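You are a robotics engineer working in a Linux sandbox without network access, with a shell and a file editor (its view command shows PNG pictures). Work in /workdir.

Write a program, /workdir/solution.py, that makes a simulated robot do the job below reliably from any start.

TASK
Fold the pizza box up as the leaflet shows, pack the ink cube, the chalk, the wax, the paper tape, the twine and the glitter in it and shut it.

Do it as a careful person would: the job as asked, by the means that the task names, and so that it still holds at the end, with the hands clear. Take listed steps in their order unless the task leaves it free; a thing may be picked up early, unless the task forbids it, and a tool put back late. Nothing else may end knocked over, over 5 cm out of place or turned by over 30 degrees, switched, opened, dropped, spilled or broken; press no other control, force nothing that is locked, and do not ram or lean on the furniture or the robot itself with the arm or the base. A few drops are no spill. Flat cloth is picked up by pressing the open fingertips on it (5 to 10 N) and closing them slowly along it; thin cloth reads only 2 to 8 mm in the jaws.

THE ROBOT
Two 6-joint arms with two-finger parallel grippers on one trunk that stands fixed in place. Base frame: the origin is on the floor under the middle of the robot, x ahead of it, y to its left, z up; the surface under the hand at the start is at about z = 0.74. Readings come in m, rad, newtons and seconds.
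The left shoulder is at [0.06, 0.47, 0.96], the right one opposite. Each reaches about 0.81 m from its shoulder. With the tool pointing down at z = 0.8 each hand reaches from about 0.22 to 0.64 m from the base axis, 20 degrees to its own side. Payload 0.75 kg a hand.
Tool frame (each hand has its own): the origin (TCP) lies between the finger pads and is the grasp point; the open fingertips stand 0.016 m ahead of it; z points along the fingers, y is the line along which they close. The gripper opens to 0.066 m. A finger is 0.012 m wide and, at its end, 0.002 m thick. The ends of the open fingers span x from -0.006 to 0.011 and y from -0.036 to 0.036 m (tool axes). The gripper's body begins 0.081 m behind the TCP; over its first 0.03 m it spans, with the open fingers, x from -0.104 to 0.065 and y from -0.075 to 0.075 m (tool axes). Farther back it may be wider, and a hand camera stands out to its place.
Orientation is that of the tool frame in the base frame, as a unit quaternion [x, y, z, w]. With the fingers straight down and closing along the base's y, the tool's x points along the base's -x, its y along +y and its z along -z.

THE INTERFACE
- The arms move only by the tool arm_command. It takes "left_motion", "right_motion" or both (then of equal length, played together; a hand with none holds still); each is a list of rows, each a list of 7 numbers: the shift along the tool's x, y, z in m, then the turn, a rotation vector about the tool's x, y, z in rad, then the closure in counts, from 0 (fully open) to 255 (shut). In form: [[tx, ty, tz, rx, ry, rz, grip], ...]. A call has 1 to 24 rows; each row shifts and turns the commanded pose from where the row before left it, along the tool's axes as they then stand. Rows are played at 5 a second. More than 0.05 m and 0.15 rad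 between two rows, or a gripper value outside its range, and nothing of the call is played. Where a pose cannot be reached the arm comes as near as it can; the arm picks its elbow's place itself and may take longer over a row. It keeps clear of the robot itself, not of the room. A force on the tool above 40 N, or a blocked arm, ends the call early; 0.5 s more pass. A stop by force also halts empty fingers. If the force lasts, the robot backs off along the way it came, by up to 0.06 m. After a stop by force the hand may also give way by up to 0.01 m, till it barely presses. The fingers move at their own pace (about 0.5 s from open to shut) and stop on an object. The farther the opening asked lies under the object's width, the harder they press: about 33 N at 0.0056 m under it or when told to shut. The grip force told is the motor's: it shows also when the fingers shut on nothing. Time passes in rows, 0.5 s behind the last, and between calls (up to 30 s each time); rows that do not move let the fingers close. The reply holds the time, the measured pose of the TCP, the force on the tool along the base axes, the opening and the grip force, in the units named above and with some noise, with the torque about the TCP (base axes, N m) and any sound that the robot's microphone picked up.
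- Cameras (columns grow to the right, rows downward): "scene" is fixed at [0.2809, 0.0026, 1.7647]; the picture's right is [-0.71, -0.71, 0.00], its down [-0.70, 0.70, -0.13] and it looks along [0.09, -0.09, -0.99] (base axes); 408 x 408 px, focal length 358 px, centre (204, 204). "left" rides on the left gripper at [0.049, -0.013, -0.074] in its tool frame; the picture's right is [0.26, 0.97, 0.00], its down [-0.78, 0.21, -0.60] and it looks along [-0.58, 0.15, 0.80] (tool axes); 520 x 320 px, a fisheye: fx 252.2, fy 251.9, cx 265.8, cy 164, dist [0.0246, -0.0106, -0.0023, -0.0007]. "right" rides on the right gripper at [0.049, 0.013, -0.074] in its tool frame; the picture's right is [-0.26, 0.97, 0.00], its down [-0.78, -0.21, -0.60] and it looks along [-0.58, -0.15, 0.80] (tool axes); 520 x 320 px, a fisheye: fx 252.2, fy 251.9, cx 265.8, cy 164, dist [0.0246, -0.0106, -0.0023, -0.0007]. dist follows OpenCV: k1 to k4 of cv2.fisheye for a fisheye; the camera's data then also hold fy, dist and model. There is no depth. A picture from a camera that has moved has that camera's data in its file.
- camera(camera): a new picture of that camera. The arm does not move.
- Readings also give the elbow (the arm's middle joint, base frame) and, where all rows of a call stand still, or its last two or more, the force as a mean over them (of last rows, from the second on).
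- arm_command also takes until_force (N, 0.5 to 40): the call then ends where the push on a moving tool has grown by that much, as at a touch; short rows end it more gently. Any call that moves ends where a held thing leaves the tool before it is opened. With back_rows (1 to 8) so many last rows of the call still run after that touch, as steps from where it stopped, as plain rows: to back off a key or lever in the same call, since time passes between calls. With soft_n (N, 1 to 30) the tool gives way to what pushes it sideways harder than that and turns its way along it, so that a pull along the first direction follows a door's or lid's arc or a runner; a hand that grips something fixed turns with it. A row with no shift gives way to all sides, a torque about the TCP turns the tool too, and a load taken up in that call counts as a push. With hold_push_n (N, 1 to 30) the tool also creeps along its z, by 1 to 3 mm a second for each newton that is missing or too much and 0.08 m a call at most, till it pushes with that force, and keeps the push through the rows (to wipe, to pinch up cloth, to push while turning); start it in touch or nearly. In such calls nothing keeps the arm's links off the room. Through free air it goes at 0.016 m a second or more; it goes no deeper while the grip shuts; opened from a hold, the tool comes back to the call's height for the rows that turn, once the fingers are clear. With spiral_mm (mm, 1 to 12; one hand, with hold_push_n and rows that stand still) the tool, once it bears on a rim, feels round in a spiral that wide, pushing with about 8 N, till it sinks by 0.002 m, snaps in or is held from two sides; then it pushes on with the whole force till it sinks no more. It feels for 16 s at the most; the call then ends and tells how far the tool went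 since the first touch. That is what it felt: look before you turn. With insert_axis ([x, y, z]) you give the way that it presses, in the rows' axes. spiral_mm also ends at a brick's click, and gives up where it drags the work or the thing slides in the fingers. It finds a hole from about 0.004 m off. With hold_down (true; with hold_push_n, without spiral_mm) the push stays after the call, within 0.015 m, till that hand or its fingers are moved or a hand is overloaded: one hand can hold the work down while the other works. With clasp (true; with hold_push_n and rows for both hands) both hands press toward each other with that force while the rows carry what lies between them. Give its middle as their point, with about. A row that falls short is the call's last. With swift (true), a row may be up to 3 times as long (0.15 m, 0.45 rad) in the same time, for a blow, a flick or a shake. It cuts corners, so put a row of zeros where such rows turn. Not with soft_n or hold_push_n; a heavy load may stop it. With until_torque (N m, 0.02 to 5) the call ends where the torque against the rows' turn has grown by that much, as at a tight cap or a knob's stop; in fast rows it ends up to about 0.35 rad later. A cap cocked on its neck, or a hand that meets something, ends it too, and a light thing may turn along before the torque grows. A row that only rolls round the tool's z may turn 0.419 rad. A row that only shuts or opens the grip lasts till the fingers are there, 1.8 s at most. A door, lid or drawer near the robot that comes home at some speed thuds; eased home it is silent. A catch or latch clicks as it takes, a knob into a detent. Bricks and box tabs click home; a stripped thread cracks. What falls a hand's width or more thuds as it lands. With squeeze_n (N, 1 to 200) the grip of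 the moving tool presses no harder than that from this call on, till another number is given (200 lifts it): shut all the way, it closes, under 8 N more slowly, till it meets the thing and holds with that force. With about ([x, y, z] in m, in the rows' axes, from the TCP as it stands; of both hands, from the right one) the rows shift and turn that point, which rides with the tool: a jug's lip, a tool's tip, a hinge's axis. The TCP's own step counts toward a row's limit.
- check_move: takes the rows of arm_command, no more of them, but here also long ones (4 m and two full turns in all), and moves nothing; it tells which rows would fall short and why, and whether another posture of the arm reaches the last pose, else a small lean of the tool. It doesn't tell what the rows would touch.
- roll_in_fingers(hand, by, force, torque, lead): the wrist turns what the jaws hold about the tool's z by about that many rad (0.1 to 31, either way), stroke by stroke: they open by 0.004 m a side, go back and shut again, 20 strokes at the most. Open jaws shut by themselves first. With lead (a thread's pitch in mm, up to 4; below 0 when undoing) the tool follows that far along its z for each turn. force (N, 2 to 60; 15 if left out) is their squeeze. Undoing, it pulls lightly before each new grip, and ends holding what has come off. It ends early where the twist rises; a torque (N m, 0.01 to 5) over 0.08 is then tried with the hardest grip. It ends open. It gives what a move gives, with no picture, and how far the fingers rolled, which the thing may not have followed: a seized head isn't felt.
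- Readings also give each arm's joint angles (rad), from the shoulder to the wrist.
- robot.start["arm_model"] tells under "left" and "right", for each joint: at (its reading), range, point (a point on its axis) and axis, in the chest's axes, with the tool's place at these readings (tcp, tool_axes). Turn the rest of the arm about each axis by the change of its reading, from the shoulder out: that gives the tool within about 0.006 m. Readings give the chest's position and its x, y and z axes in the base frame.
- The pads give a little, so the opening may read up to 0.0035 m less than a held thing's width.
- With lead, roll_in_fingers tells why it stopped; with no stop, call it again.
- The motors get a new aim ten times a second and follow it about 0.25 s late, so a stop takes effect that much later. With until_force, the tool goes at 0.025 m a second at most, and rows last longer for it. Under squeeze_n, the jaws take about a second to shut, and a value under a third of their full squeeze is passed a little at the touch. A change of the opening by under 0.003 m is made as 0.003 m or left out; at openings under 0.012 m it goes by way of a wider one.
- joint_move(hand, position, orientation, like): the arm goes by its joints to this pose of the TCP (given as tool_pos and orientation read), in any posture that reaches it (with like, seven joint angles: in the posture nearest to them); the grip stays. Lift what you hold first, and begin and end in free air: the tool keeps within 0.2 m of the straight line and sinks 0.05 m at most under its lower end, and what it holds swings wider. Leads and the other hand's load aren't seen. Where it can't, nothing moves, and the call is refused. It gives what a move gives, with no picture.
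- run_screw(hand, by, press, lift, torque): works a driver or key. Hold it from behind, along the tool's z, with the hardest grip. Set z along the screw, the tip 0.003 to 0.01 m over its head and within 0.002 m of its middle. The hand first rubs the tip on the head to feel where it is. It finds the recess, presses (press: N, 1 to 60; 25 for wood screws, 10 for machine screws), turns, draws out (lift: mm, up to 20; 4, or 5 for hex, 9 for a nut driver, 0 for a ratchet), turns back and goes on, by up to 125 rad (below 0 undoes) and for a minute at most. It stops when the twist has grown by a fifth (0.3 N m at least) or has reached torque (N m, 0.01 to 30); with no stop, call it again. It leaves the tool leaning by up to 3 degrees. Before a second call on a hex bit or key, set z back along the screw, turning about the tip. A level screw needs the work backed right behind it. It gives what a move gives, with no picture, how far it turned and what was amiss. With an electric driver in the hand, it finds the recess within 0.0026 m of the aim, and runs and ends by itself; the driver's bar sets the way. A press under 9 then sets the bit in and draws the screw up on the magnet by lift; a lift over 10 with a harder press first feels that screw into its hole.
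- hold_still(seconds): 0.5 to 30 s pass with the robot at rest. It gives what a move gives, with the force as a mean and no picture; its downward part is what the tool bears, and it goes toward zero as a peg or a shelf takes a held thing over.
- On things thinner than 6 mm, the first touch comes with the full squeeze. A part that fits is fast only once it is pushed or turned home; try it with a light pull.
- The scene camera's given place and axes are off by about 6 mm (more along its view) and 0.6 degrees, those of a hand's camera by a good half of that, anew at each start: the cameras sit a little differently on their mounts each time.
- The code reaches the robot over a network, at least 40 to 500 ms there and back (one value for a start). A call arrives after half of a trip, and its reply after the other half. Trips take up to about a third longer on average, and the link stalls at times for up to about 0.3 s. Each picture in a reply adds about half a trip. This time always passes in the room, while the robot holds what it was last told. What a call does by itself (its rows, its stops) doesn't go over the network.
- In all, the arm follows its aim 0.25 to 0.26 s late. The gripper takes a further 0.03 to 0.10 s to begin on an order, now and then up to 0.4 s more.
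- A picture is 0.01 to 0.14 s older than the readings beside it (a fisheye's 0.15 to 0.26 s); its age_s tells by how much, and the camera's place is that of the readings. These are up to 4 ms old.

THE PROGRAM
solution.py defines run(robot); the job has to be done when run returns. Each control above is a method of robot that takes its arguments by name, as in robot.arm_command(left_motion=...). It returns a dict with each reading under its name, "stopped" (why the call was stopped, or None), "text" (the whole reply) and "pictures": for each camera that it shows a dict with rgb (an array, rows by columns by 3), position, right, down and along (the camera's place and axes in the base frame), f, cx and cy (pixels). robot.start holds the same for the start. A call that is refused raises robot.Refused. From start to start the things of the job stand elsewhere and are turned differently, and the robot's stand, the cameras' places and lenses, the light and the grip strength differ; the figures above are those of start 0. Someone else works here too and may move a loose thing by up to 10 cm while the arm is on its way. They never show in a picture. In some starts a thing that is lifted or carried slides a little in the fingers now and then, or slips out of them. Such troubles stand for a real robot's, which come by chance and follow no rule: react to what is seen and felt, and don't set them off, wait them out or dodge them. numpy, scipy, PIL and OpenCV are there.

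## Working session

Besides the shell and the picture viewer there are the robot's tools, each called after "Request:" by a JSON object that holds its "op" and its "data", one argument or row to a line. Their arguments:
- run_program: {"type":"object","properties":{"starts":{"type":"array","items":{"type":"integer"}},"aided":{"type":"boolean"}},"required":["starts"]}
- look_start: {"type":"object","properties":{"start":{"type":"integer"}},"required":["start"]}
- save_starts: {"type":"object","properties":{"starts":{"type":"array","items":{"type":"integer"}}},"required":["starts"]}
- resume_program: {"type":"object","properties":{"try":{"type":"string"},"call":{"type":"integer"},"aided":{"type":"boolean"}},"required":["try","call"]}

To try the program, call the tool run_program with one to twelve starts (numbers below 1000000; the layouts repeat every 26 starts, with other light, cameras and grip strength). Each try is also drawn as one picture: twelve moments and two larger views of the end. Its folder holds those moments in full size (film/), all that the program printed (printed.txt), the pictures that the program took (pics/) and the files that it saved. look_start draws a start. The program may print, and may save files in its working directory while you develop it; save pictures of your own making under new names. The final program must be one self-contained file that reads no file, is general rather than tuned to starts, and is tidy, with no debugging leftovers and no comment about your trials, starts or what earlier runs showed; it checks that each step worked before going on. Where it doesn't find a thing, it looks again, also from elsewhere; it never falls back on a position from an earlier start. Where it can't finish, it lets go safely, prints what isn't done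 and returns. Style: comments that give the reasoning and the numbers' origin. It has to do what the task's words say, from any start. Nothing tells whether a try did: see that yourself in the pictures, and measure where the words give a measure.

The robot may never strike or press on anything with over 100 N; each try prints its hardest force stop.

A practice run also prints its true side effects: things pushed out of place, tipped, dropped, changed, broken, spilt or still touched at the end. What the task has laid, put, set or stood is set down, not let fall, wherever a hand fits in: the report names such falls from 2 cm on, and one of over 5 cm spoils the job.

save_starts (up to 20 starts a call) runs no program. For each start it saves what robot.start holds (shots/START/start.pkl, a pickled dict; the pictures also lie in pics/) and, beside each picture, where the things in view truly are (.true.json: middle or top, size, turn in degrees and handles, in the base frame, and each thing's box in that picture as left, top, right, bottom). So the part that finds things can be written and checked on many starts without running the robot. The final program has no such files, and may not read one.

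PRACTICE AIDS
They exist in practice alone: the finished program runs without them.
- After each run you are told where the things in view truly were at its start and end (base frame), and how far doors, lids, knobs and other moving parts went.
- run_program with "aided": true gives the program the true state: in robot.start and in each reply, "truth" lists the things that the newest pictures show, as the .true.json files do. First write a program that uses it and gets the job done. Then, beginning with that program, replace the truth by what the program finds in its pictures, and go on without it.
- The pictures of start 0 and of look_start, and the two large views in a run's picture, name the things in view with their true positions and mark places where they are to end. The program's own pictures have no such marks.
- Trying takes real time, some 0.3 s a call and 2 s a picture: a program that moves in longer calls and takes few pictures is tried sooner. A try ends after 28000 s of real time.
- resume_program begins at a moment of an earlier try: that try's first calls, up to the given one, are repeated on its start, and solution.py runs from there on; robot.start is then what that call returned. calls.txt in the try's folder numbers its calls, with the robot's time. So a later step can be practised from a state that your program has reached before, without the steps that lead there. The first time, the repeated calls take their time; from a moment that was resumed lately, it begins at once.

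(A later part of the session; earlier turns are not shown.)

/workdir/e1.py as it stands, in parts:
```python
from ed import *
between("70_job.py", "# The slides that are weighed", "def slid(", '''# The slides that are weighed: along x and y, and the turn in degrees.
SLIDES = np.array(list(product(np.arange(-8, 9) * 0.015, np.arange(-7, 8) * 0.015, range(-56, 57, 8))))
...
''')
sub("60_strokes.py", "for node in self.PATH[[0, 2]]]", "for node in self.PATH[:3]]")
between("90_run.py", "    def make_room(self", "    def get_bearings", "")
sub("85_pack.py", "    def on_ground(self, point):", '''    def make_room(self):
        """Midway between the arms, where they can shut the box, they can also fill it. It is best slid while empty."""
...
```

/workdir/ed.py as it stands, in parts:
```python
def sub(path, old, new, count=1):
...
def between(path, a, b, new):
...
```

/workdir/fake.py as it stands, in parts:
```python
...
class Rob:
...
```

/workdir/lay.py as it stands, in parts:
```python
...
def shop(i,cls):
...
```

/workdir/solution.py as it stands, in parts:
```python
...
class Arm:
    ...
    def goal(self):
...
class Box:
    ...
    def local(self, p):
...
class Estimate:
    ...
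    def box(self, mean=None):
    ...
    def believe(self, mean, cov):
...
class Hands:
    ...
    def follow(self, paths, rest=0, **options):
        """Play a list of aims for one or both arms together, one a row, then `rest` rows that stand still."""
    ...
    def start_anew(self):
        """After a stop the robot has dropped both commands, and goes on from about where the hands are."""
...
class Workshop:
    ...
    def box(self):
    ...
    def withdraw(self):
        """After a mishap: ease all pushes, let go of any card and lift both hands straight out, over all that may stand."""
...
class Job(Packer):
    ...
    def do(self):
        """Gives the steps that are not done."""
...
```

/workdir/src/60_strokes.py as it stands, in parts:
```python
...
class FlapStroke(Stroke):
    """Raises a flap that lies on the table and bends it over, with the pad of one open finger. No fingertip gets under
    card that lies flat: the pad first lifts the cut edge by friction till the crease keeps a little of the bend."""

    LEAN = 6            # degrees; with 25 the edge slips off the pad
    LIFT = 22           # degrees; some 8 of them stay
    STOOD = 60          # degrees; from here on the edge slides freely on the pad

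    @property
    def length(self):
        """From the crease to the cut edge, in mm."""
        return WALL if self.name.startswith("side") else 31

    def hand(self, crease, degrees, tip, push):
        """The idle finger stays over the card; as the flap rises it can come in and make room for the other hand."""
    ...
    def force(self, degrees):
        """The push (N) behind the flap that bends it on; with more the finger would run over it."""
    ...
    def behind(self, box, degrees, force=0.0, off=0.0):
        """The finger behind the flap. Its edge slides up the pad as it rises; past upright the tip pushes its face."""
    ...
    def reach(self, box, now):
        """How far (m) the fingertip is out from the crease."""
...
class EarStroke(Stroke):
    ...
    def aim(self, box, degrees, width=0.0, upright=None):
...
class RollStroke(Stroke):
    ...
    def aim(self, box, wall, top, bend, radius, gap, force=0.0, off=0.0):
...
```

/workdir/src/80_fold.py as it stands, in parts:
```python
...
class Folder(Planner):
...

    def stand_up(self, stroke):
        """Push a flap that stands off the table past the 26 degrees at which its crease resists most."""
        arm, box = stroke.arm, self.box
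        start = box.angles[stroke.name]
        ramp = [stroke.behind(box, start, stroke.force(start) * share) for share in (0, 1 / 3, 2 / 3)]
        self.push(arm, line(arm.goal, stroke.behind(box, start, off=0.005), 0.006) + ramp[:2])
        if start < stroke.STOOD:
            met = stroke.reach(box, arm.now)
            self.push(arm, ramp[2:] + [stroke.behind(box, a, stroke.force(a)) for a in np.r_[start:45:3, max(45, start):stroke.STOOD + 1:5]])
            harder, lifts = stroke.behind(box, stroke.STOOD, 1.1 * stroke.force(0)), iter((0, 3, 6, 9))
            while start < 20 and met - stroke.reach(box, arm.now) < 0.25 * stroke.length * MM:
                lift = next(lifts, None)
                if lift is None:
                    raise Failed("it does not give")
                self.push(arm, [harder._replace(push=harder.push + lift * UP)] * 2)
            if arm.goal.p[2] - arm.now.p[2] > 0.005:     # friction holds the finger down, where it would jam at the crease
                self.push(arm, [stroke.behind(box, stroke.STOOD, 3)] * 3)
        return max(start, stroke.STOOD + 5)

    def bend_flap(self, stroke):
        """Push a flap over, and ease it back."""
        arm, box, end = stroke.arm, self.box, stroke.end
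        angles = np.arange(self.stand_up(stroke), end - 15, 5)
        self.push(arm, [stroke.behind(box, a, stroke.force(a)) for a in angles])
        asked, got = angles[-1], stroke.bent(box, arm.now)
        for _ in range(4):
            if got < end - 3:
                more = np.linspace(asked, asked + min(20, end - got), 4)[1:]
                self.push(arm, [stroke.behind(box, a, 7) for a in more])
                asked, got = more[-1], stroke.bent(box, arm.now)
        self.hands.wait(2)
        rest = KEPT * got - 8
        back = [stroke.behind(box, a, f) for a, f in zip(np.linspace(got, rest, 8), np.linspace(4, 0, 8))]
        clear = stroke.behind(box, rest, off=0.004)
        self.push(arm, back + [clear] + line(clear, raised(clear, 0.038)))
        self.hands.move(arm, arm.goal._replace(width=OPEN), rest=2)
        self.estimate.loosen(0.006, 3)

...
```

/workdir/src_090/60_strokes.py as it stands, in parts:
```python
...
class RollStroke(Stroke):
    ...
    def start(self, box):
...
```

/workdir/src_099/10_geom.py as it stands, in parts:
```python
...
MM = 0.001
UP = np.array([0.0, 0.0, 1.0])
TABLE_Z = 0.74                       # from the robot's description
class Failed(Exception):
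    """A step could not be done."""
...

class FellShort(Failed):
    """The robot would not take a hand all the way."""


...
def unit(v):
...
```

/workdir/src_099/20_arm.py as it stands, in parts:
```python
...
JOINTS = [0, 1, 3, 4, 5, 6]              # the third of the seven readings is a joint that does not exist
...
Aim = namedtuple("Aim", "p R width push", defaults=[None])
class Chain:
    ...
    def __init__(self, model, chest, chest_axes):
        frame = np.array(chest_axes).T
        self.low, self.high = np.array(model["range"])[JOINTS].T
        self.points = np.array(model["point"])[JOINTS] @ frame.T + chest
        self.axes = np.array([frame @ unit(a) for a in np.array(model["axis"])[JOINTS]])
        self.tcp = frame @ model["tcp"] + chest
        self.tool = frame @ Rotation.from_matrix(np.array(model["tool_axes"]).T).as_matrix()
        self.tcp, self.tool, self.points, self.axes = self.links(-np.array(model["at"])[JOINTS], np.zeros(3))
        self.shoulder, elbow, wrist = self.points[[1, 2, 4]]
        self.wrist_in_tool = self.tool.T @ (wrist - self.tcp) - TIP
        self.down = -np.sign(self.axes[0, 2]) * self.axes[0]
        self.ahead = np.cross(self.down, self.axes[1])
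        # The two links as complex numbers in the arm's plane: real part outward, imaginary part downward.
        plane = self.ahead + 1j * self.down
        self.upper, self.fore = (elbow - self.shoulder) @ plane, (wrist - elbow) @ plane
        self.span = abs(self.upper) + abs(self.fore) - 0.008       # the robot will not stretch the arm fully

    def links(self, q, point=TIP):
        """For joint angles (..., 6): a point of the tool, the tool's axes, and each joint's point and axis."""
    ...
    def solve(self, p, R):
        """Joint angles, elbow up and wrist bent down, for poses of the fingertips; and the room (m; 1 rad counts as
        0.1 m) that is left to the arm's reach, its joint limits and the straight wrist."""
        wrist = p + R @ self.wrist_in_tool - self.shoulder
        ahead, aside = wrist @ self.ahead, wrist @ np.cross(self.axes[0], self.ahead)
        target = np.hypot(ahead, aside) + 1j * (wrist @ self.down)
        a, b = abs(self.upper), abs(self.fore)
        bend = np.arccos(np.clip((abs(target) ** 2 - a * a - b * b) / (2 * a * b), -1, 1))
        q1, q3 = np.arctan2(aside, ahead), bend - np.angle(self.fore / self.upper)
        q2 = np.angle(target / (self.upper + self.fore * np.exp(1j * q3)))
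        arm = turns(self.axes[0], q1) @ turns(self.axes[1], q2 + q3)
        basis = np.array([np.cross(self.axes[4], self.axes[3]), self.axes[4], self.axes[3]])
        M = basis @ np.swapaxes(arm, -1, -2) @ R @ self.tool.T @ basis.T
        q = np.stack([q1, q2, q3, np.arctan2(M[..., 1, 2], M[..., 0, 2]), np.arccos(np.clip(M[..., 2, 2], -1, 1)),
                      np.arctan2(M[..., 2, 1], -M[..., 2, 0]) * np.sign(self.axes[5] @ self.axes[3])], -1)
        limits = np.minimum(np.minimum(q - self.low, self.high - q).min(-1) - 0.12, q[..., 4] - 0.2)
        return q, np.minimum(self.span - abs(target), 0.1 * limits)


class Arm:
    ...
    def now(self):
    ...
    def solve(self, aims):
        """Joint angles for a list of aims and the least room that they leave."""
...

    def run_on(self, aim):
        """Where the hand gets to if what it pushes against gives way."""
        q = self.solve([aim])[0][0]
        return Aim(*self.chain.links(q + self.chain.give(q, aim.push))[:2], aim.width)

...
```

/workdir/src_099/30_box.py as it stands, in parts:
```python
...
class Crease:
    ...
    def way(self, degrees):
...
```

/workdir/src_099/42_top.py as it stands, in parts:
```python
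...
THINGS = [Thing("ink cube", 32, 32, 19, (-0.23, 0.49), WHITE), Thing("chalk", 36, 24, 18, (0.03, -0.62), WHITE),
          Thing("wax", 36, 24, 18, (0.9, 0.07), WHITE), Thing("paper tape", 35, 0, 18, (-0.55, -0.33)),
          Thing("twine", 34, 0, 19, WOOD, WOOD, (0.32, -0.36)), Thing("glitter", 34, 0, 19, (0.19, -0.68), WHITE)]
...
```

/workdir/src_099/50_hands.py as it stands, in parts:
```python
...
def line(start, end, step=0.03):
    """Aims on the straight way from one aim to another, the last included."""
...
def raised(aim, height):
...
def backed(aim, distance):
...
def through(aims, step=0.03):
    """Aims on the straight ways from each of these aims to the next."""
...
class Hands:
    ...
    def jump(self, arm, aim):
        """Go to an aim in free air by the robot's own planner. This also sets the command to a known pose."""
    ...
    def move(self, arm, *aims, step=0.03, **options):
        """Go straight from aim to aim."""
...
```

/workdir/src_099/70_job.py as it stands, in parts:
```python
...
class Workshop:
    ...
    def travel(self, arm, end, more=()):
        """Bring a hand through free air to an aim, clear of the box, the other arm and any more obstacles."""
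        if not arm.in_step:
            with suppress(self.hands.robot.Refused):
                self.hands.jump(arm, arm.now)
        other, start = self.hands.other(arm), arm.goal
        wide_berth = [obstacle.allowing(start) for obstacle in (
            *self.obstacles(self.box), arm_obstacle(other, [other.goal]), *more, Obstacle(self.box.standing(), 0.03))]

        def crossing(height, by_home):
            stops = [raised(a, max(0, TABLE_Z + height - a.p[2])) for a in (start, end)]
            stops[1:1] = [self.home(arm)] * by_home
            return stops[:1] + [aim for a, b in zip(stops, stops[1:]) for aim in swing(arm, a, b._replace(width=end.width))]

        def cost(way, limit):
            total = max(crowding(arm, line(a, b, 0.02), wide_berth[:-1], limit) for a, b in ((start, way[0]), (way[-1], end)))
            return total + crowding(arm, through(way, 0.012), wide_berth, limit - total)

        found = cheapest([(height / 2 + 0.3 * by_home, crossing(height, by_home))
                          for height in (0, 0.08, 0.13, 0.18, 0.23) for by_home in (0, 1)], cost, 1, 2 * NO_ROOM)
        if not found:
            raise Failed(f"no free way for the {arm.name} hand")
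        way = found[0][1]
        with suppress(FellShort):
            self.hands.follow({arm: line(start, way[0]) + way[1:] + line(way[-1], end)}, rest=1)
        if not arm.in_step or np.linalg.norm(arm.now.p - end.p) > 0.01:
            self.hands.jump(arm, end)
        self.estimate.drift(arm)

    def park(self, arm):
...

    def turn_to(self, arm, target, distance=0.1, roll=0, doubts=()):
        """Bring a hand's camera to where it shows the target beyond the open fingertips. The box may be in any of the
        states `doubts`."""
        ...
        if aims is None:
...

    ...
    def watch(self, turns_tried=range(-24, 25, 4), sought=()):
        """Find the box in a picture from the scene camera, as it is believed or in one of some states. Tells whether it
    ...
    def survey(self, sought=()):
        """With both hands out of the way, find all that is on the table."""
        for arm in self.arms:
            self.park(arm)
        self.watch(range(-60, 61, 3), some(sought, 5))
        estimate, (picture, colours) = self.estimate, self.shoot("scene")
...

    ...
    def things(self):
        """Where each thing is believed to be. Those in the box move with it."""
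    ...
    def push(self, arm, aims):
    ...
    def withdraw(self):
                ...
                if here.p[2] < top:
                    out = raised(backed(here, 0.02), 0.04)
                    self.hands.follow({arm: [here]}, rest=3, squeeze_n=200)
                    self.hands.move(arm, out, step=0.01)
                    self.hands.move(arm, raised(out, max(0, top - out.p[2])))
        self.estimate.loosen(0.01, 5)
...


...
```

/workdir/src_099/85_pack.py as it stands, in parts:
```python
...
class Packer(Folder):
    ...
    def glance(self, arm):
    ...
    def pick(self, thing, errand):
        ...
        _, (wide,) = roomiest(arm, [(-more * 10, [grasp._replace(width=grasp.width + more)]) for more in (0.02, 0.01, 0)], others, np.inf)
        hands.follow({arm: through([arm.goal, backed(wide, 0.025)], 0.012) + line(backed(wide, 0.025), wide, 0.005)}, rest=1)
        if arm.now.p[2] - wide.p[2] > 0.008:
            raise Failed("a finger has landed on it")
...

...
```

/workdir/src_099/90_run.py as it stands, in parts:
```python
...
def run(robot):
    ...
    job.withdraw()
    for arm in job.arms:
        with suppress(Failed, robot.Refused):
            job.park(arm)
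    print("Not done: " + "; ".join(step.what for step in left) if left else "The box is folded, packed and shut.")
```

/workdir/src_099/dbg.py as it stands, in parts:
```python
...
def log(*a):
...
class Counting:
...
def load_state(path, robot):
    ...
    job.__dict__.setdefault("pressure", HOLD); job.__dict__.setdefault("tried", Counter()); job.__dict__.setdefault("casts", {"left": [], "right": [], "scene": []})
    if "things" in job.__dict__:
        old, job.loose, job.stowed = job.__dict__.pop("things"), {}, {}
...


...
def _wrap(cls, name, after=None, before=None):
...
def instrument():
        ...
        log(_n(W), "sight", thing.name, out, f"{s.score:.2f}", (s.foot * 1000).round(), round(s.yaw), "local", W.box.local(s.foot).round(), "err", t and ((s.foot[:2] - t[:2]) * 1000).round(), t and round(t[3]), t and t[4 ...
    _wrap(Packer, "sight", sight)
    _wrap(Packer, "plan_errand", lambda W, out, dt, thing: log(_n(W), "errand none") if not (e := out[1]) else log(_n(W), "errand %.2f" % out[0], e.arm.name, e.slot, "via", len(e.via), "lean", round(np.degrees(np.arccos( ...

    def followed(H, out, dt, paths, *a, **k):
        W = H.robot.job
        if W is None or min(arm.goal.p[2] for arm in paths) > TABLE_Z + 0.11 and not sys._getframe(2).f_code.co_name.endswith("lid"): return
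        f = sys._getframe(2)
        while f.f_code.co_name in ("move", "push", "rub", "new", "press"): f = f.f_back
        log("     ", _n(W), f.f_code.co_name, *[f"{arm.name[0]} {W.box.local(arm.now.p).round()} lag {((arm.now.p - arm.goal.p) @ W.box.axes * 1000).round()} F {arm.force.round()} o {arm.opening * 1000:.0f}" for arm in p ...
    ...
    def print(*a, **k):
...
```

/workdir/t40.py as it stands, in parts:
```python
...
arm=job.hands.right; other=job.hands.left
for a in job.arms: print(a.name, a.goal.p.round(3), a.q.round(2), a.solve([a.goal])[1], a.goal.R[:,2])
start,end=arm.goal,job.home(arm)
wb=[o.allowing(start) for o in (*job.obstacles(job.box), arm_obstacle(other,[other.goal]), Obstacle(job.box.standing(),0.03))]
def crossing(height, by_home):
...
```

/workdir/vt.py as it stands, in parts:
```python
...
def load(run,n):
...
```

```bash
cd /workdir; python3 - <<'E'
from ed import *
sub("10_geom.py", '''class FellShort(Failed):''', '''class Blocked(Failed):
    """A hand finds no free way from where it is."""


class FellShort(Failed):''')
sub("20_arm.py", '''        self.low, self.high = np.array(model["range"])[JOINTS].T
''', '''        self.low, self.high = np.array(model["range"])[JOINTS].T + [[0.12], [-0.12]]     # pushes need some of the range
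        self.low[4] = 0.2                                          # a straight wrist would spin
''')
sub("20_arm.py", '''        limits = np.minimum(np.minimum(q - self.low, self.high - q).min(-1) - 0.12, q[..., 4] - 0.2)
        return q, np.minimum(self.span - abs(target), 0.1 * limits)
''', '''        return q, np.minimum(self.span - abs(target), 0.1 * np.minimum(q - self.low, self.high - q).min(-1))
''')
sub("20_arm.py", '''    def run_on(self, aim):''', '''    def risen(self, aim, height):
        """An aim that much higher, drawn in and with the wrist turned as far as it takes to leave the arm some room."""
        chain, up = self.chain, raised(aim, max(0, height))
        wrist = up.p + up.R @ chain.wrist_in_tool - chain.shoulder
        up = up._replace(p=up.p - unit(wrist) * max(0, np.linalg.norm(wrist) - chain.span + 0.004))
        q = np.unwrap(self.solve([aim, up])[0], axis=0)[1]
        return Aim(*chain.links(np.clip(q, chain.low + 0.04, chain.high - 0.04))[:2], aim.width)

    def run_on(self, aim):''')
sub("70_job.py", '''        if not arm.in_step:
            with suppress(self.hands.robot.Refused):
                self.hands.jump(arm, arm.now)
''', '''        if not arm.in_step or arm.solve([arm.goal])[1] < 0:
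            with suppress(self.hands.robot.Refused):
                self.hands.jump(arm, arm.risen(arm.now, 0))
''')
sub("70_job.py", '''            stops = [raised(a, max(0, TABLE_Z + height - a.p[2])) for a in (start, end)]
''', '''            stops = [arm.risen(a, TABLE_Z + height - a.p[2]) for a in (start, end)]
''')
sub("70_job.py", '''            raise Failed(f"no free way for the {arm.name} hand")''', '''            raise Blocked(f"no free way for the {arm.name} hand")''')
sub("70_job.py", '''    def turn_to(self, arm, target''', '''    def park_both(self):
        """Either hand may be in the other's way."""
        with suppress(Blocked):
            self.park(self.hands.left)
        self.park(self.hands.right)
        self.park(self.hands.left)

    def turn_to(self, arm, target''')
sub("70_job.py", '''        for arm in self.arms:
            self.park(arm)
        self.watch(range(-60''', '''        self.park_both()
        self.watch(range(-60''')
sub("70_job.py", '''                    out = raised(backed(here, 0.02), 0.04)
''', '''                    out = arm.risen(backed(here, 0.02), 0.04)
''')
sub("70_job.py", '''raised(out, max(0, top - out.p[2])))''', '''arm.risen(out, top - out.p[2]))''')
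sub("90_run.py", '''    for arm in job.arms:
        with suppress(Failed, robot.Refused):
            job.park(arm)
''', '''    with suppress(Failed, robot.Refused):
        job.park_both()
''')
E
grep -n "\.low\b\|\.high\b" src/*.py; cat lay.py; python3 -c "
import pickle,numpy as np
s=pickle.load(open('shots/0/start.pkl','rb')); print(np.array(s['arm_model']['left']['range']))"
```

```text
src/20_arm.py:26:        self.low, self.high = np.array(model["range"])[JOINTS].T + [[0.12], [-0.12]]     # pushes need some of the range
src/20_arm.py:27:        self.low[4] = 0.2                                          # a straight wrist would spin
src/20_arm.py:92:        return q, np.minimum(self.span - abs(target), 0.1 * np.minimum(q - self.low, self.high - q).min(-1))
src/20_arm.py:151:        return Aim(*chain.links(np.clip(q, chain.low + 0.04, chain.high - 0.04))[:2], aim.width)
src/25_hull.py:98:        self.low, self.high = points.min(0, initial=np.inf) - wanted, points.max(0, initial=-np.inf) + wanted
src/25_hull.py:110:        near = ((own.max(1) > self.low) & (own.min(1) < self.high)).all(1)
src/42_top.py:12:        self.view, self.z, self.low, self.step = view, z, np.array(low), step
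src/42_top.py:24:        return (on_plane[..., :2] - self.low) / self.step
import json,glob,pickle,time,sys,numpy as np
exec(''.join(open(f).read() for f in sorted(glob.glob('/workdir/src/[0-9]*.py'))+['/workdir/src/dbg.py']))
def layout(i):
    T={}
    for f in glob.glob(f'/workdir/shots/{i}/**/*.true.json',recursive=True):
        j=json.load(open(f)); j=j if isinstance(j,list) else j.get('things',j)
        for t in j: T[t['name']]=t
    b=T['pizza box']
    box=Box(np.array([*b['centre'][:2],0.7415]),about(UP,wrap(b['yaw']+90)),{n:0 for n in CREASES})
    return box,T,pickle.load(open(f'/workdir/shots/{i}/start.pkl','rb'))
class Dummy:
    def __init__(s,start): s.start=start
def shop(i,cls):
    box,T,s=layout(i)
    W=cls(Dummy(s)); E=W.estimate
    E.mean[E.POSE]=[*box.origin[:2],np.radians(box.yaw)]
    for trio in (THINGS[:3],THINGS[3:]):
        c=np.array([T[t.name]['centre'] for t in trio]); d=max((a-b for a in c for b in c),key=np.linalg.norm)
        tb=[t for k,t in T.items() if k.endswith('board') and np.linalg.norm(np.array(t['centre'])-c.mean(0))<0.05]
        mid,yaw=(np.array(tb[0]['centre']),tb[0]['yaw']+90) if tb else (c.mean(0),bearing(d))
        W.boards.append(np.array([*mid[:2],0.748])+rectangle(0.24,0.085)@about(UP,yaw).T)
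        for t in trio: W.loose[t]=Sighting(1,np.array([*T[t.name]['centre'][:2],0.748]),T[t.name]['yaw'])
    pic=s['pictures']['scene']; C=Colours(pic,[]); v=View(pic)
    move,*_=find_box(v,C,box,[-2,0,2]); v=v.moved(np.array([-move[0],-move[1],0,0,0,0]))
    W.leaflet=find_leaflet(v,C,box_outlines(box)+W.boards)
    return W
def why(arm, aims, obstacles):
    postures, room = arm.solve(aims)
    own = np.array([hand_points(aim) for aim in aims]); x, z = own[..., 0], own[..., 2]
    return "room %.0f plate %.0f table %.0f"%(room*1000, 1000*np.maximum(x - PLATE_X, z - PLATE_Z).min(), 1000*(z[:, -len(BODY_POINTS):].min() - TABLE_Z)), [round(1000*min(hand_gap(a,p) for a in aims)) for p in [PLATE_EDGE]+[o.points for o in obstacles]]

# old checkpoints hold things with other fields; offline tools use a cast per run and camera
_CASTS={}
def casts_for(run,cam):
    if run not in _CASTS:
        _CASTS[run]={"left":[],"right":[],"scene":[]}
        for f in sorted(glob.glob(f'/workdir/runs/{run}/cam*.pkl'))[::3]:
            c,pic=pickle.load(open(f,'rb'))[:2]; Colours(pic,_CASTS[run][c])
    return list(_CASTS[run][cam])
[[-3.05433  3.05433]
 [-1.81514  1.22173]
 [ 0.       0.     ]
 [ 0.03491  3.10669]
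 [-3.05433  3.05433]
 [-1.8326   2.19911]
 [-3.05433  3.05433]]
```

```bash
cd /workdir; python3 - <<'E'
from ed import *
sub("dbg.py", '''    if "things" in job.__dict__:''', '''    for a in job.arms:
        if a.chain.low[4] < 0: a.chain.low, a.chain.high = a.chain.low + 0.12, a.chain.high - 0.12; a.chain.low[4] = 0.2
    if "things" in job.__dict__:''')
E
cat > fake2.py <<'E'
# after every call in which a hand is low: would a withdraw + parking both work from there?
from fake import *
import copy, random
class Probe(Fake):
    def __init__(s,robot):
        super().__init__(robot); s.probing=False; s.bad=[]; s.count=0
        H=s.hands; follow=H.follow
        def new(paths,*a,**k):
            follow(paths,*a,**k)
            if not s.probing and min(x.goal.p[2] for x in s.arms)<TABLE_Z+0.1 and random.random()<0.12: s.probe(sys._getframe(1))
        H.follow=new
    def probe(s,f):
        while f.f_code.co_name in ("move","push","rub","press"): f=f.f_back
        s.probing=True; s.count+=1
        keep=[dict(a.__dict__) for a in s.arms], s.holder, s.estimate.mean.copy(), s.estimate.cov.copy()
        try:
            s.hands.start_anew(); s.withdraw(); z=[round((a.goal.p[2]-TABLE_Z)*1000) for a in s.arms]
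            if min(z)<95: s.bad.append((f.f_code.co_name,"low",z))
            s.park_both()
        except Failed as e: s.bad.append((f.f_code.co_name,str(e),[s.box.local(a.goal.p).round().tolist() for a in s.arms]))
        for a,d in zip(s.arms,keep[0]): a.__dict__.update(d)
        s.holder=keep[1]; s.estimate.believe(*keep[2:]); s.probing=False
if __name__=="__main__":
  for i in map(int,sys.argv[1:]):
    random.seed(i); W=shop(i,Probe); W.log=""; t0=time.time()
    left=W.do()
    print(i,"left",len(left),"probes",W.count,W.bad,"%.0fs"%(time.time()-t0),flush=True)
E
export OMP_NUM_THREADS=1 OPENBLAS_NUM_THREADS=1; ./mk.sh; python3 - <<'E'
import runpy
G=runpy.run_path("solution.py"); globals().update(G["run"].__globals__)
E
(timeout 560 python3 fake2.py 15 19 0 > f2a.txt 2>&1 &) ; timeout 560 python3 fake2.py 4 6 21 > f2b.txt 2>&1; sleep 5; cat f2a.txt f2b.txt
```

```text
15 left 0 probes 35 [] 88s
19 left 0 probes 49 [] 95s
0 left 0 probes 43 [] 110s
4 left 0 probes 47 [] 90s
6 left 0 probes 53 [] 100s
21 left 0 probes 50 [] 116s
```

```bash
cd /workdir; export OMP_NUM_THREADS=1 OPENBLAS_NUM_THREADS=1; cat > t41.py <<'E'
from lay import *
class R: n=0; truth={}
job=load_state("runs/100_start41/stuck.pkl", R())
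from fake import Rob
job.hands.robot=Rob({}); job.hands.take=lambda r:([setattr(a,'q',a.wanted.copy()) for a in job.arms],r)[1]
job.park_both(); print([a.goal.p for a in job.arms])
for d in sorted(glob.glob("runs/09[239]_*")):
    first={}; out=[]
    for f in sorted(glob.glob(d+"/cam*.pkl")):
        t=pickle.load(open(f,"rb"))[3]
        for th in THINGS:
            if th.name in t:
                p=np.array(t[th.name][:3])
                if th.name in first and first[th.name] is not None:
                    m=np.linalg.norm(p-first[th.name])
                    if m>0.004:
                        if p[2]<0.765 and abs(p[2]-first[th.name][2])<0.002: out.append((th.name,f[-8:-4],round(m*1000)))
                        first[th.name]=None
                elif th.name not in first: first[th.name]=p
    print(d,out)
E
python3 t41.py; grep -B12 -A14 "landed" runs/099_start49/log.txt | cut -c1-200
```

```text
[array([0.3, 0.5, 1. ]), array([ 0.3, -0.5,  1. ])]
runs/092_start10 []
runs/092_start11 []
runs/092_start13 [('ink cube', '0104', 9), ('chalk', '0104', 19), ('wax', '0104', 30)]
runs/092_start14 []
runs/092_start16 []
runs/092_start17 [('chalk', '0452', 70)]
runs/092_start18 []
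runs/092_start4 []
runs/092_start6 []
runs/092_start8 []
runs/093_start26 []
runs/093_start27 [('wax', '0470', 5)]
runs/093_start28 []
runs/093_start29 []
runs/093_start31 []
runs/093_start33 []
runs/093_start35 []
runs/093_start38 []
runs/093_start41 []
runs/093_start44 []
runs/099_start30 []
runs/099_start32 []
runs/099_start41 []
runs/099_start45 []
runs/099_start46 []
runs/099_start47 []
runs/099_start48 []
runs/099_start49 [('ink cube', '0483', 33)]
runs/099_start50 []
runs/099_start51 []
      [470] slide l [-1. 87. 22.] lag [-1.  0. -4.] F [ 2. -4.  2.] o 30 | front=89 top=92 inner=87 back=41 s+=89 fe+=90 be+=85 w+=97 [ 2.9 -1.  -0.3]
      [471] slide l [-1. 88. 21.] lag [-1.  1. -4.] F [0. 0. 3.] o 2 | front=89 top=92 inner=87 back=41 s+=89 fe+=90 be+=85 w+=97 [ 2.9 -2.  -0.3]
      [472] slide l [-18. 161.  24.] lag [-1. -1. -1.] F [  9. -11.  -7.] o 2 | front=89 top=92 inner=87 back=41 s+=89 fe+=90 be+=85 w+=97 [ 31.9 -76.    7.7]
      [473] slide l [-1. 86. 24.] lag [-1. -1. -1.] F [  8. -10.  -6.] o 30 | front=89 top=92 inner=87 back=40 s+=89 fe+=90 be+=85 w+=97 [ 2.4 -0.2 -0.5]
      [474] slide l [-1. 86. 76.] lag [-1. -1.  0.] F [ 0. -1. -6.] o 66 | front=89 top=92 inner=87 back=40 s+=89 fe+=90 be+=85 w+=97 [ 2.4 -0.2 -0.5]
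[475] look l  True 0.91 err [ 2.6 -2.2 -0.3] front=89/89 top=92/87 inner=87/89 back=40/43 s+=89/89 fe+=90/89 be+=85/85 w+=97/98 0.2s
[475] plan back right 0.84 st=20 sw=30 flip=-1 up= end=90 [326.  -5.  -7.] [array([-30.,  66.,  40.]), array([83., 20., 26.])] 3.5s
== [475] t=1052 cpu=103 pack the ink cube
[475] errand 0.06 left (-22, 50) via 0 lean 0 jaws -3 -> 0 0.1s
      [476] travel l [ 42. 164.  70.] lag [ 0.  1. -1.] F [ 9. -9. -5.] o 66 | top=92 back=40 s+=89 fe+=90 be+=85 w+=97 [ 2.6 -2.2 -0.3]
[477] sight ink cube True 1.14 [391. 153. 748.] 2 local [ 45. 166.   8.] err [ 3. -1.] -88 0
      [478] pick l [ 48. 165.  26.] lag [ 3. -1. 15.] F [-9.  7. 30.] o 58 | top=92 inner=87 back=40 s+=89 be+=85 w+=97 [ 2.6 -2.2 -0.3]
PRINT pack the ink cube: a finger has landed on it
[478] WITHDRAW 
      [479] withdraw l [ 47. 167.  27.] lag [-1.  2.  1.] F [ 8. -8. -5.] o 66 | top=92 inner=87 back=40 s+=89 be+=85 w+=97 [ 2.6 -2.2 -0.3]
      [480] withdraw l [ 46. 167.  84.] lag [-1.  2. -2.] F [ 0. -0. -7.] o 66 | top=92 inner=87 back=40 s+=89 be+=85 w+=97 [ 2.6 -2.2 -0.3]
[484] survey [324.  -5.  -7.] 0.94 [ 0.7 -2.1 -0.1] boards 2 leaflet [[689.0, -350.0], [663.0, 151.0]] ink c:0.82/3 chalk:0.90/2 wax:0.77/3 paper:0.60/4 twine:0.92/4 glitt:0.88/5 5.3s
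      [485] travel r [ 37. -28.  80.] lag [-2. -2.  2.] F [-0.  1.  5.] o 66 | top=92 inner=87 back=40 be+=85 s-=89 be-=85 w-=90 [ 0.7 -2.1 -0.1]
[486] look r ['back'] True 0.91 err [ 0.9 -1.3 -0.2] top=92/87 inner=87/89 back=40/42 lid=0/-2 be+=85/85 s-=89/90 be-=85/85 w-=90/91 0.5s
[486] errand 0.24 left (-22, 50) via 0 lean 0 jaws 96 -> 180 0.2s
      [488] travel l [ 76. 166.  70.] lag [-1. -2. -1.] F [-9.  7.  2.] o 66 | top=92 back=40 flap=62 s+=89 be+=85 w+=97 [ 0.9 -1.3 -0.2]
[489] sight ink cube True 1.14 [424. 153. 748.] 3 local [ 79. 169.   8.] err [ 3. -3.] -87 0
      [490] pick l [ 79. 169.  10.] lag [-0.  0. -1.] F [ 3. -2.  3.] o 59 | top=92 inner=87 back=40 s+=89 be+=85 w+=97 [ 0.9 -1.3 -0.2]
      [491] pick l [ 77. 170.   9.] lag [-2.  1. -2.] F [-4.  3.  4.] o 32 | top=92 inner=87 back=40 s+=89 be+=85 w+=97 [ 0.9 -1.3 -0.2]
      [492] pack l [-24.  49.  50.] lag [-2. -1. -1.] F [-6. 11.  2.] o 32 | front=89 top=92 inner=87 back=40 s+=89 be+=85 s-=89 be-=85 [ 0.9 -1.3 -0.2]
[493] look l  True 0.88 err [ 2.2 -1.  -0.4] front=89/90 top=92/87 inner=87/89 back=40/42 s+=89/88 be+=85/86 s-=89/89 be-=85/85 0.2s
      [494] set_down l [-21.  49.   5.] lag [ 1. -1.  1.] F [-1.  0.  8.] o 32 | front=89 top=92 inner=87 back=40 s+=89 be+=85 s-=89 be-=85 [ 2.2 -1.  -0.4]
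```

```bash
cd /workdir; ./seg.sh 092_start17 440 462 | cut -c1-170; sed -n 445,456p runs/092_start17/calls.txt; grep -n "THINGS" -A10 src/30_box.py src/42_top.py | head -40; python3 - <<'E'
from lay import *
for n in range(436,462):
    try: t=pickle.load(open(f"runs/092_start17/cam{n:04d}.pkl","rb"))
    except FileNotFoundError: continue
    print(n,t[0],t[3].get("chalk"), t[1]["position"])
E
```

```text
[440] sight ink cube True 1.14 [366 245 748] 20 local [79 235 8] err [-1 -3] -70 0
 [441] pick l [77 236 11] lag [-2 2 0] F [1 -1 4] o 62 | back=41 w+=96 [-3 -3.4 -0.3]
 [442] pick l [76 237 11] lag [-2 2 -0] F [-1 0 5] o 32 | back=41 w+=96 [-3 -3.4 -0.3]
 [443] pack l [-26 50 53] lag [-4 -0 2] F [-6 11 2] o 32 | back=41 [-3 -3.4 -0.3]
[444] look l True 0.91 err [-3.1 -3.2 -0.4] back=41/43 0.3s
 [445] set_down l [-25 51 5] lag [-3 1 1] F [-1 -1 4] o 32 | back=41 [-3.1 -3.2 -0.4]
 [446] set_down l [-25 51 4] lag [-3 1 -0] F [0 -1 3] o 39 | back=40 [-1.1 -3.2 -0.4]
 [447] set_down l [-25 50 55] lag [-3 -0 1] F [1 -0 -6] o 39 | back=40 [-1.1 -3.2 -0.4]
 [448] set_down l [-24 49 65] lag [-2 -1 1] F [0 -0 -7] o 66 | back=40 [-1.1 -3.2 -0.4]
[449] look l True 0.91 err [-3 -3.6 0.3] back=40/42 0.3s
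[450] sight ink cube True 1.13 [294 44 743] 10 local [-24 49 3] err [-2 -3] -80 0
== [450] t=1149 cpu=121 pack the chalk
[450] errand 0.35 left (34, 50) via 0 lean 15 jaws 28 -> 90 0.4s
 [451] travel l [145 265 73] lag [-2 2 3] F [2 -2 5] o 66 | back=40 flap=64 w+=96 [-3 -3.6 0.3]
[452] sight chalk True 0.97 [383 253 748] 114 local [101 238 8] err [11 0] -65 0
[452] errand 0.36 left (34, 50) via 0 lean 15 jaws 24 -> 90 0.3s
 [453] travel l [95 252 74] lag [-2 -0 4] F [8 -5 -5] o 66 | back=40 flap=64 w+=96 [-3 -3.6 0.3]
[454] sight chalk True 1.07 [372 249 748] 112 local [89 236 8] err [-0 -4] -65 0
[454] errand 0.36 left (34, 50) via 0 lean 15 jaws 23 -> 90 0.2s
 [455] travel l [84 251 73] lag [-3 0 3] F [9 -6 -4] o 66 | back=40 flap=64 w+=96 [-3 -3.6 0.3]
[456] sight chalk True 1.03 [372 250 748] 117 local [90 237 8] err [0 -3] -65 0
 [457] pick l [88 238 14] lag [-2 1 2] F [-5 4 4] o 52 | back=40 flap=64 w+=96 [-3 -3.6 0.3]
 [458] pick l [89 234 14] lag [-1 -2 2] F [-2 1 2] o 24 | back=40 flap=64 w+=96 [-3 -3.6 0.3]
 [459] pack l [33 51 54] lag [-2 1 2] F [-6 11 1] o 24 | back=40 w+=96 [-3 -3.6 0.3]
[460] look l True 0.77 err [-3.2 -3.3 0.4] back=40/42 w+=96/97 0.2s
 [461] set_down l [33 51 7] lag [-2 1 2] F [-1 2 6] o 24 | back=40 w+=96 [-3.2 -3.3 0.4]
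 [462] set_down l [33 51 6] lag [-2 1 1] F [-1 2 4] o 32 | back=40 w+=96 [-3.2 -3.3 0.4]
445 1143.2 s arm_command
446 1145.1 s arm_command
447 1147.4 s arm_command
448 1149.2 s arm_command
449 1149.6 s camera
450 1150.4 s camera
451 1155.1 s arm_command
452 1155.4 s camera
453 1158.2 s arm_command
454 1158.5 s camera
455 1161.1 s arm_command
456 1161.5 s camera
src/42_top.py:102:THINGS = [Thing("ink cube", 32, 32, 19, (-0.23, 0.49), WHITE), Thing("chalk", 36, 24, 18, (0.03, -0.62), WHITE),
src/42_top.py-103-          Thing("wax", 36, 24, 18, (0.9, 0.07), WHITE), Thing("paper tape", 35, 0, 18, (-0.55, -0.33)),
src/42_top.py-104-          Thing("twine", 34, 0, 19, WOOD, WOOD, (0.32, -0.36)), Thing("glitter", 34, 0, 19, (0.19, -0.68), WHITE)]
src/42_top.py-105-Sighting = namedtuple("Sighting", "score foot yaw")      # foot: the middle of the thing's underside
src/42_top.py-106-
src/42_top.py-107-
src/42_top.py-108-def top_rim(thing):
src/42_top.py-109-    """Points around a thing's top and the outward normals there, from its middle and with its length along x."""
src/42_top.py-110-    if not thing.width:
src/42_top.py-111-        normals = np.array([toward(a) for a in range(0, 360, 15)])
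src/42_top.py-112-        return normals * thing.length / 2 * MM, normals
438 left (0.436, 0.278, 0.757, -66.0, 0) [0.3 0.1 0.9]
440 left (0.436, 0.278, 0.757, -66.0, 0) [0.3 0.3 0.9]
444 left (0.436, 0.278, 0.757, -66.0, 0) [0.3 0.1 0.9]
449 left (0.436, 0.278, 0.757, -66.0, 0) [0.3 0.1 0.9]
450 left (0.436, 0.278, 0.757, -66.0, 0) [0.3 0.1 0.9]
452 left (0.372, 0.253, 0.757, -65.0, 0) [0.4 0.3 0.9]
454 left (0.372, 0.253, 0.757, -65.0, 0) [0.3 0.3 0.9]
456 left (0.372, 0.253, 0.757, -65.0, 0) [0.3 0.3 0.9]
460 left (0.351, 0.06, 0.799, 9.0, 0) [0.3 0.  0.9]
```

```bash
cd /workdir; sed -n 1,75p src/40_vision.py; sed -n 96,168p src/42_top.py
```

```text
# ---------------------------------------------------------------- pictures

class View:
    """A camera's lens, place and axes (columns: right, down, along)."""

    def __init__(self, picture, position=None, axes=None):
        self.picture = picture
        self.position = np.array(picture["position"]) if position is None else position
        self.axes = np.array([picture[k] for k in ("right", "down", "along")]).T if axes is None else axes

    def project(self, points):
        c, d = self.picture, (points - self.position) @ self.axes
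        x, y, z = d[..., 0], d[..., 1], d[..., 2]
        if c.get("model") != "fisheye":
            return np.stack([c["cx"] + c["f"] * x / z, c["cy"] + c["f"] * y / z], -1)
        r = np.hypot(x, y) + 1e-12
        t = np.arctan2(r, z)
        t2, k = np.minimum(t * t, 2.5), c["dist"]
        scale = t * (1 + t2 * (k[0] + t2 * (k[1] + t2 * (k[2] + t2 * k[3])))) / r
        return np.stack([c["cx"] + c["f"] * scale * x, c["cy"] + c["fy"] * scale * y], -1)

    def moved(self, x):
        """The view shifted by x[:3] and turned about itself by x[3:] (base axes)."""
        return View(self.picture, self.position + x[:3], turn(x[3:]) @ self.axes)


def sample(image, uv):
    """The image between its pixels; 0 outside it."""
    uv = uv.astype(np.float32)
    if uv.ndim == 2:
        return sample(image, uv[:, None])[:, 0]
    return cv2.remap(image, uv[..., 0], uv[..., 1], cv2.INTER_LINEAR)


def disc(radius):
    return cv2.getStructuringElement(cv2.MORPH_ELLIPSE, (2 * radius + 1, 2 * radius + 1))


class Colours:
    """What the finders need of a picture. The table, which is most of what is light in it and not burnt out, sets what
    counts as grey. `casts` gathers that over one camera's pictures, since a board may fill a single one."""

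    def __init__(self, picture, casts):
        rgb = cv2.GaussianBlur(picture["rgb"].astype(np.float32), (0, 0), 0.7) + 4
        self.light = rgb.mean(-1)
        white = np.percentile(self.light, 90)
        cast = rgb / rgb[..., 1:2]
        plain = (self.light > 0.5 * white) & (cast[..., 0] * cast[..., 2] < 1.25) & (rgb.max(-1) < 253)
        if plain.any():
            casts.append(np.median(cast[plain], 0))
        self.rgb = np.float32(rgb / (np.median(casts, 0) if casts else 1))
        burnt = rgb > 255
        self.rgb = np.where(burnt, np.maximum(self.rgb, self.rgb[..., 1:2]), self.rgb)
        red, green, blue = self.rgb.transpose(2, 0, 1)
        # Pink card has more red and blue than green; table and wood do not. The ratio holds in light and shade, the
        # difference keeps a blurred edge in its place. The card reads 0.35, but only half of that with its red burnt out.
        pink = np.log(red * blue / green ** 2)
        self.pink = np.where(burnt[..., 0] & ~burnt[..., 1], np.maximum(pink, np.minimum(2 * pink, 0.35)), pink)
        self.chroma = red + blue - 2 * green
        self.warm = np.log(red / blue)
        # The robot is dark and has no colour. So are the flutes in a cut edge and the shadow under it, but they form a
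        # narrow strip, whereas all narrow parts of the robot lie near broad ones.
        dark = np.uint8((self.light < 0.4 * white) & (np.ptp(self.rgb, axis=-1) < 22))
        narrow, broad = (cv2.morphologyEx(dark, cv2.MORPH_OPEN, disc(radius)) for radius in (3, 8))
        robot = narrow & cv2.dilate(broad, disc(20))
        self.free = np.float32(1 - cv2.dilate(robot, disc(3), borderValue=1))


Edges = namedtuple("Edges", "points panels uv normal")


def expected_edges(view, box, colours, names=NAMES):
    """Rim points of these panels at which pink gives way to something else for two pixels or more, and which the robot

# Length, width (0 for a round thing) and height in mm; the colour of the top as log(red / green) and
# log(blue / green); and that of its middle and of its side where they tell it from shade or wood. All as measured in
# pictures.
Thing = namedtuple("Thing", "name length width height tint middle side", defaults=[None, None])
WHITE, WOOD, PINK = (-0.03, 0.04), (0.08, -0.15), (0.31, 0.07)
THINGS = [Thing("ink cube", 32, 32, 19, (-0.23, 0.49), WHITE), Thing("chalk", 36, 24, 18, (0.03, -0.62), WHITE),
          Thing("wax", 36, 24, 18, (0.9, 0.07), WHITE), Thing("paper tape", 35, 0, 18, (-0.55, -0.33)),
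          Thing("twine", 34, 0, 19, WOOD, WOOD, (0.32, -0.36)), Thing("glitter", 34, 0, 19, (0.19, -0.68), WHITE)]
Sighting = namedtuple("Sighting", "score foot yaw")      # foot: the middle of the thing's underside


def top_rim(thing):
    """Points around a thing's top and the outward normals there, from its middle and with its length along x."""
    if not thing.width:
        normals = np.array([toward(a) for a in range(0, 360, 15)])
        return normals * thing.length / 2 * MM, normals
    normals = np.repeat([toward(a) for a in range(0, 360, 90)], 6, 0)
    points = normals + np.cross(UP, normals) * np.tile(np.linspace(-0.8, 0.8, 6), 4)[:, None]
    return points * [thing.length / 2 * MM, thing.width / 2 * MM, 0], normals


def find_thing(view, colours, thing, near, radius, taken=()):
    """The best sighting of a thing that stands as high as `near`, within `radius` of it and not where others do. It
    scores by the share of the rim that has the thing's colour inside and an edge on it."""
    tint = np.log(colours.rgb[..., ::2] / colours.rgb[..., 1:2])
    pixel = np.linalg.norm(near - view.position) / view.picture["f"]
    # Shade deepens a colour; blur thins it with the label's white or the board's wood, the more so from afar.
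    weakest = np.interp(pixel, [1 * MM, 2.5 * MM], [0.6, 0.35])
    shades = [np.multiply(thing.tint, s) + np.multiply(WOOD, (1 - s) * w)
              for s in np.geomspace(weakest, 1.5, 10) for w in ((0, 0.7) if s < 1 else (0,))]
    off = np.min([np.abs(tint - shade).max(-1) / (0.03 + 0.1 * np.linalg.norm(shade)) for shade in shades], 0)
    alike = np.float32(np.clip(2 - off, 0, 1) * (np.abs(tint - PINK).max(-1) > 0.08))
    logs, top = np.float32(np.log(colours.rgb)), thing.height * MM * UP

    def shows(colour, points):
        return np.clip(2 - np.abs(sample(tint, view.project(points)) - colour).max(-1) / 0.1, 0, 1)

    def edge_at(rims, gaps):
        inner, outer = (sample(logs, view.project(rims + way * gaps)) for way in (-1, 1))
        return np.abs(outer - inner).max(-1) * (outer[..., 0] > 0)

    def scores(feet, yaw, gap):
        points, normals = (part @ about(UP, yaw).T for part in top_rim(thing))
        rims = feet[:, None] + points
        facing = ((view.position - rims) * normals).sum(-1) / np.linalg.norm(view.position - near)
        # Glare can bleach all of a top but its rounded edge.
        inside = np.maximum(*(sample(alike, view.project(rims + top - normals * max(mm * MM, pixel))) for mm in (0.9, 2.5)))
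        edge = np.maximum(edge_at(rims + top, gap * normals), edge_at(rims, gap * normals) * (facing > 0))
        score = (inside * edge ** 2 / (edge ** 2 + 0.05 ** 2)).mean(1)
        if thing.middle and pixel < 1.5 * MM:
            score *= 0.5 + 0.5 * shows(thing.middle, feet[:, None] + top + 0.2 * points[::4]).mean(1)
        if thing.side and pixel < 1.5 * MM:
            weights = np.clip(facing / 0.1 - 1, 0, 1)
            score *= 0.5 + 0.5 * ((weights * shows(thing.side, rims + top / 2)).sum(1) + 0.8) / (weights.sum(1) + 1)
        for other in taken:
            score *= np.linalg.norm((feet - other)[:, :2], axis=1) > 0.02
        return score

    def best(feet, yaws, gap):
        table = np.array([scores(feet, yaw, max(gap, pixel)) for yaw in yaws])
        i, j = np.unravel_index(table.argmax(), table.shape)
        return Sighting(table[i, j], feet[j], yaws[i])

    chart = Chart(view, near[2] + top[2], near[:2] - radius, near[:2] + radius)
    yaws = np.arange(0, 180, 15) if thing.width else [0]
    patch = cv2.blur(chart.of(alike), (11, 11)) - 0.7 * cv2.blur(chart.of(alike), (21, 21))
    likely = np.argsort(-patch, axis=None)[:6000 // len(yaws)]
    found = best(chart.points.reshape(-1, 3)[likely] - top, yaws, 2 * MM)
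    for step in (1.5, 0.5):
        around = np.array([(x, y, 0) for x, y in product(range(-2, 3), repeat=2)]) * step * MM
        found = best(found.foot + around, found.yaw + 3 * step * np.arange(-2, 3) if thing.width else [0], 1.2 * MM)
    return found
```

```bash
cd /workdir; python3 - <<'E'
from ed import *
sub("85_pack.py", '''        hands.follow({arm: through([arm.goal, backed(wide, 0.025)], 0.012) + line(backed(wide, 0.025), wide, 0.005)}, rest=1)
''', '''        hands.move(arm, backed(wide, 0.026), step=0.012, rest=1)
        foot = self.things[thing].foot
        last = find_thing(*self.glance(arm), thing, foot, 0.015)
        if last.score < 0.4 or np.linalg.norm(last.foot - foot) > 0.008:
            raise Failed("it is no longer there")
        hands.move(arm, wide, step=0.005, rest=1)
''')
sub("dbg.py", '''    _wrap(Packer, "sight", sight)
''', '''    _wrap(Packer, "sight", sight)
    global find_thing
    old_find = find_thing
    def find_thing(view, colours, thing, near, *a):
        out = old_find(view, colours, thing, near, *a)
        if sys._getframe(1).f_code.co_name == "pick": log("LAST", thing.name, f"{out.score:.2f}", ((out.foot - near) * 1000).round())
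        return out
''')
between("80_fold.py", "    def stand_up(self, stroke):", "    def bend_flap", '''    def stand_up(self, stroke):
        """Push a flap that stands off the table past the 26 degrees at which its crease resists most."""
        arm, box, stood = stroke.arm, self.box, stroke.STOOD
        start = box.angles[stroke.name]
        ramp = [stroke.behind(box, start, stroke.force(start) * share) for share in (0, 1 / 3, 2 / 3)]
        self.push(arm, line(arm.goal, stroke.behind(box, start, off=0.005), 0.006) + ramp[:2])
        if start > stood:
            return
        met, harder, lifts = stroke.reach(box, arm.now), stroke.behind(box, stood, 1.1 * stroke.force(0)), [0, 3, 6, 9]
        self.push(arm, ramp[2:] + [stroke.behind(box, a, stroke.force(a)) for a in np.r_[start:45:3, max(45, start):stood + 1:5]])
        while start < 20 and met - stroke.reach(box, arm.now) < 0.25 * stroke.length * MM:
            if not lifts:
                raise Failed("it does not give")
            self.push(arm, [harder._replace(push=harder.push + lifts.pop(0) * UP)] * 2)
        if arm.goal.p[2] - arm.now.p[2] > 0.005:         # friction holds the finger down, where it would jam at the crease
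            self.push(arm, [stroke.behind(box, stood, 3)] * 3)

''')
sub("80_fold.py", '''        angles = np.arange(self.stand_up(stroke), end - 15, 5)
''', '''        self.stand_up(stroke)
        angles = np.arange(max(box.angles[stroke.name], stroke.STOOD + 5), end - 15, 5)
''')
sub("60_strokes.py", '''    STOOD = 60          # degrees; from here on the edge slides freely on the pad''','''    STOOD = 60          # degrees; by here the edge slides freely on the pad''')
E
./mk.sh; cp -r src src_110
```

```text
(no output)
```

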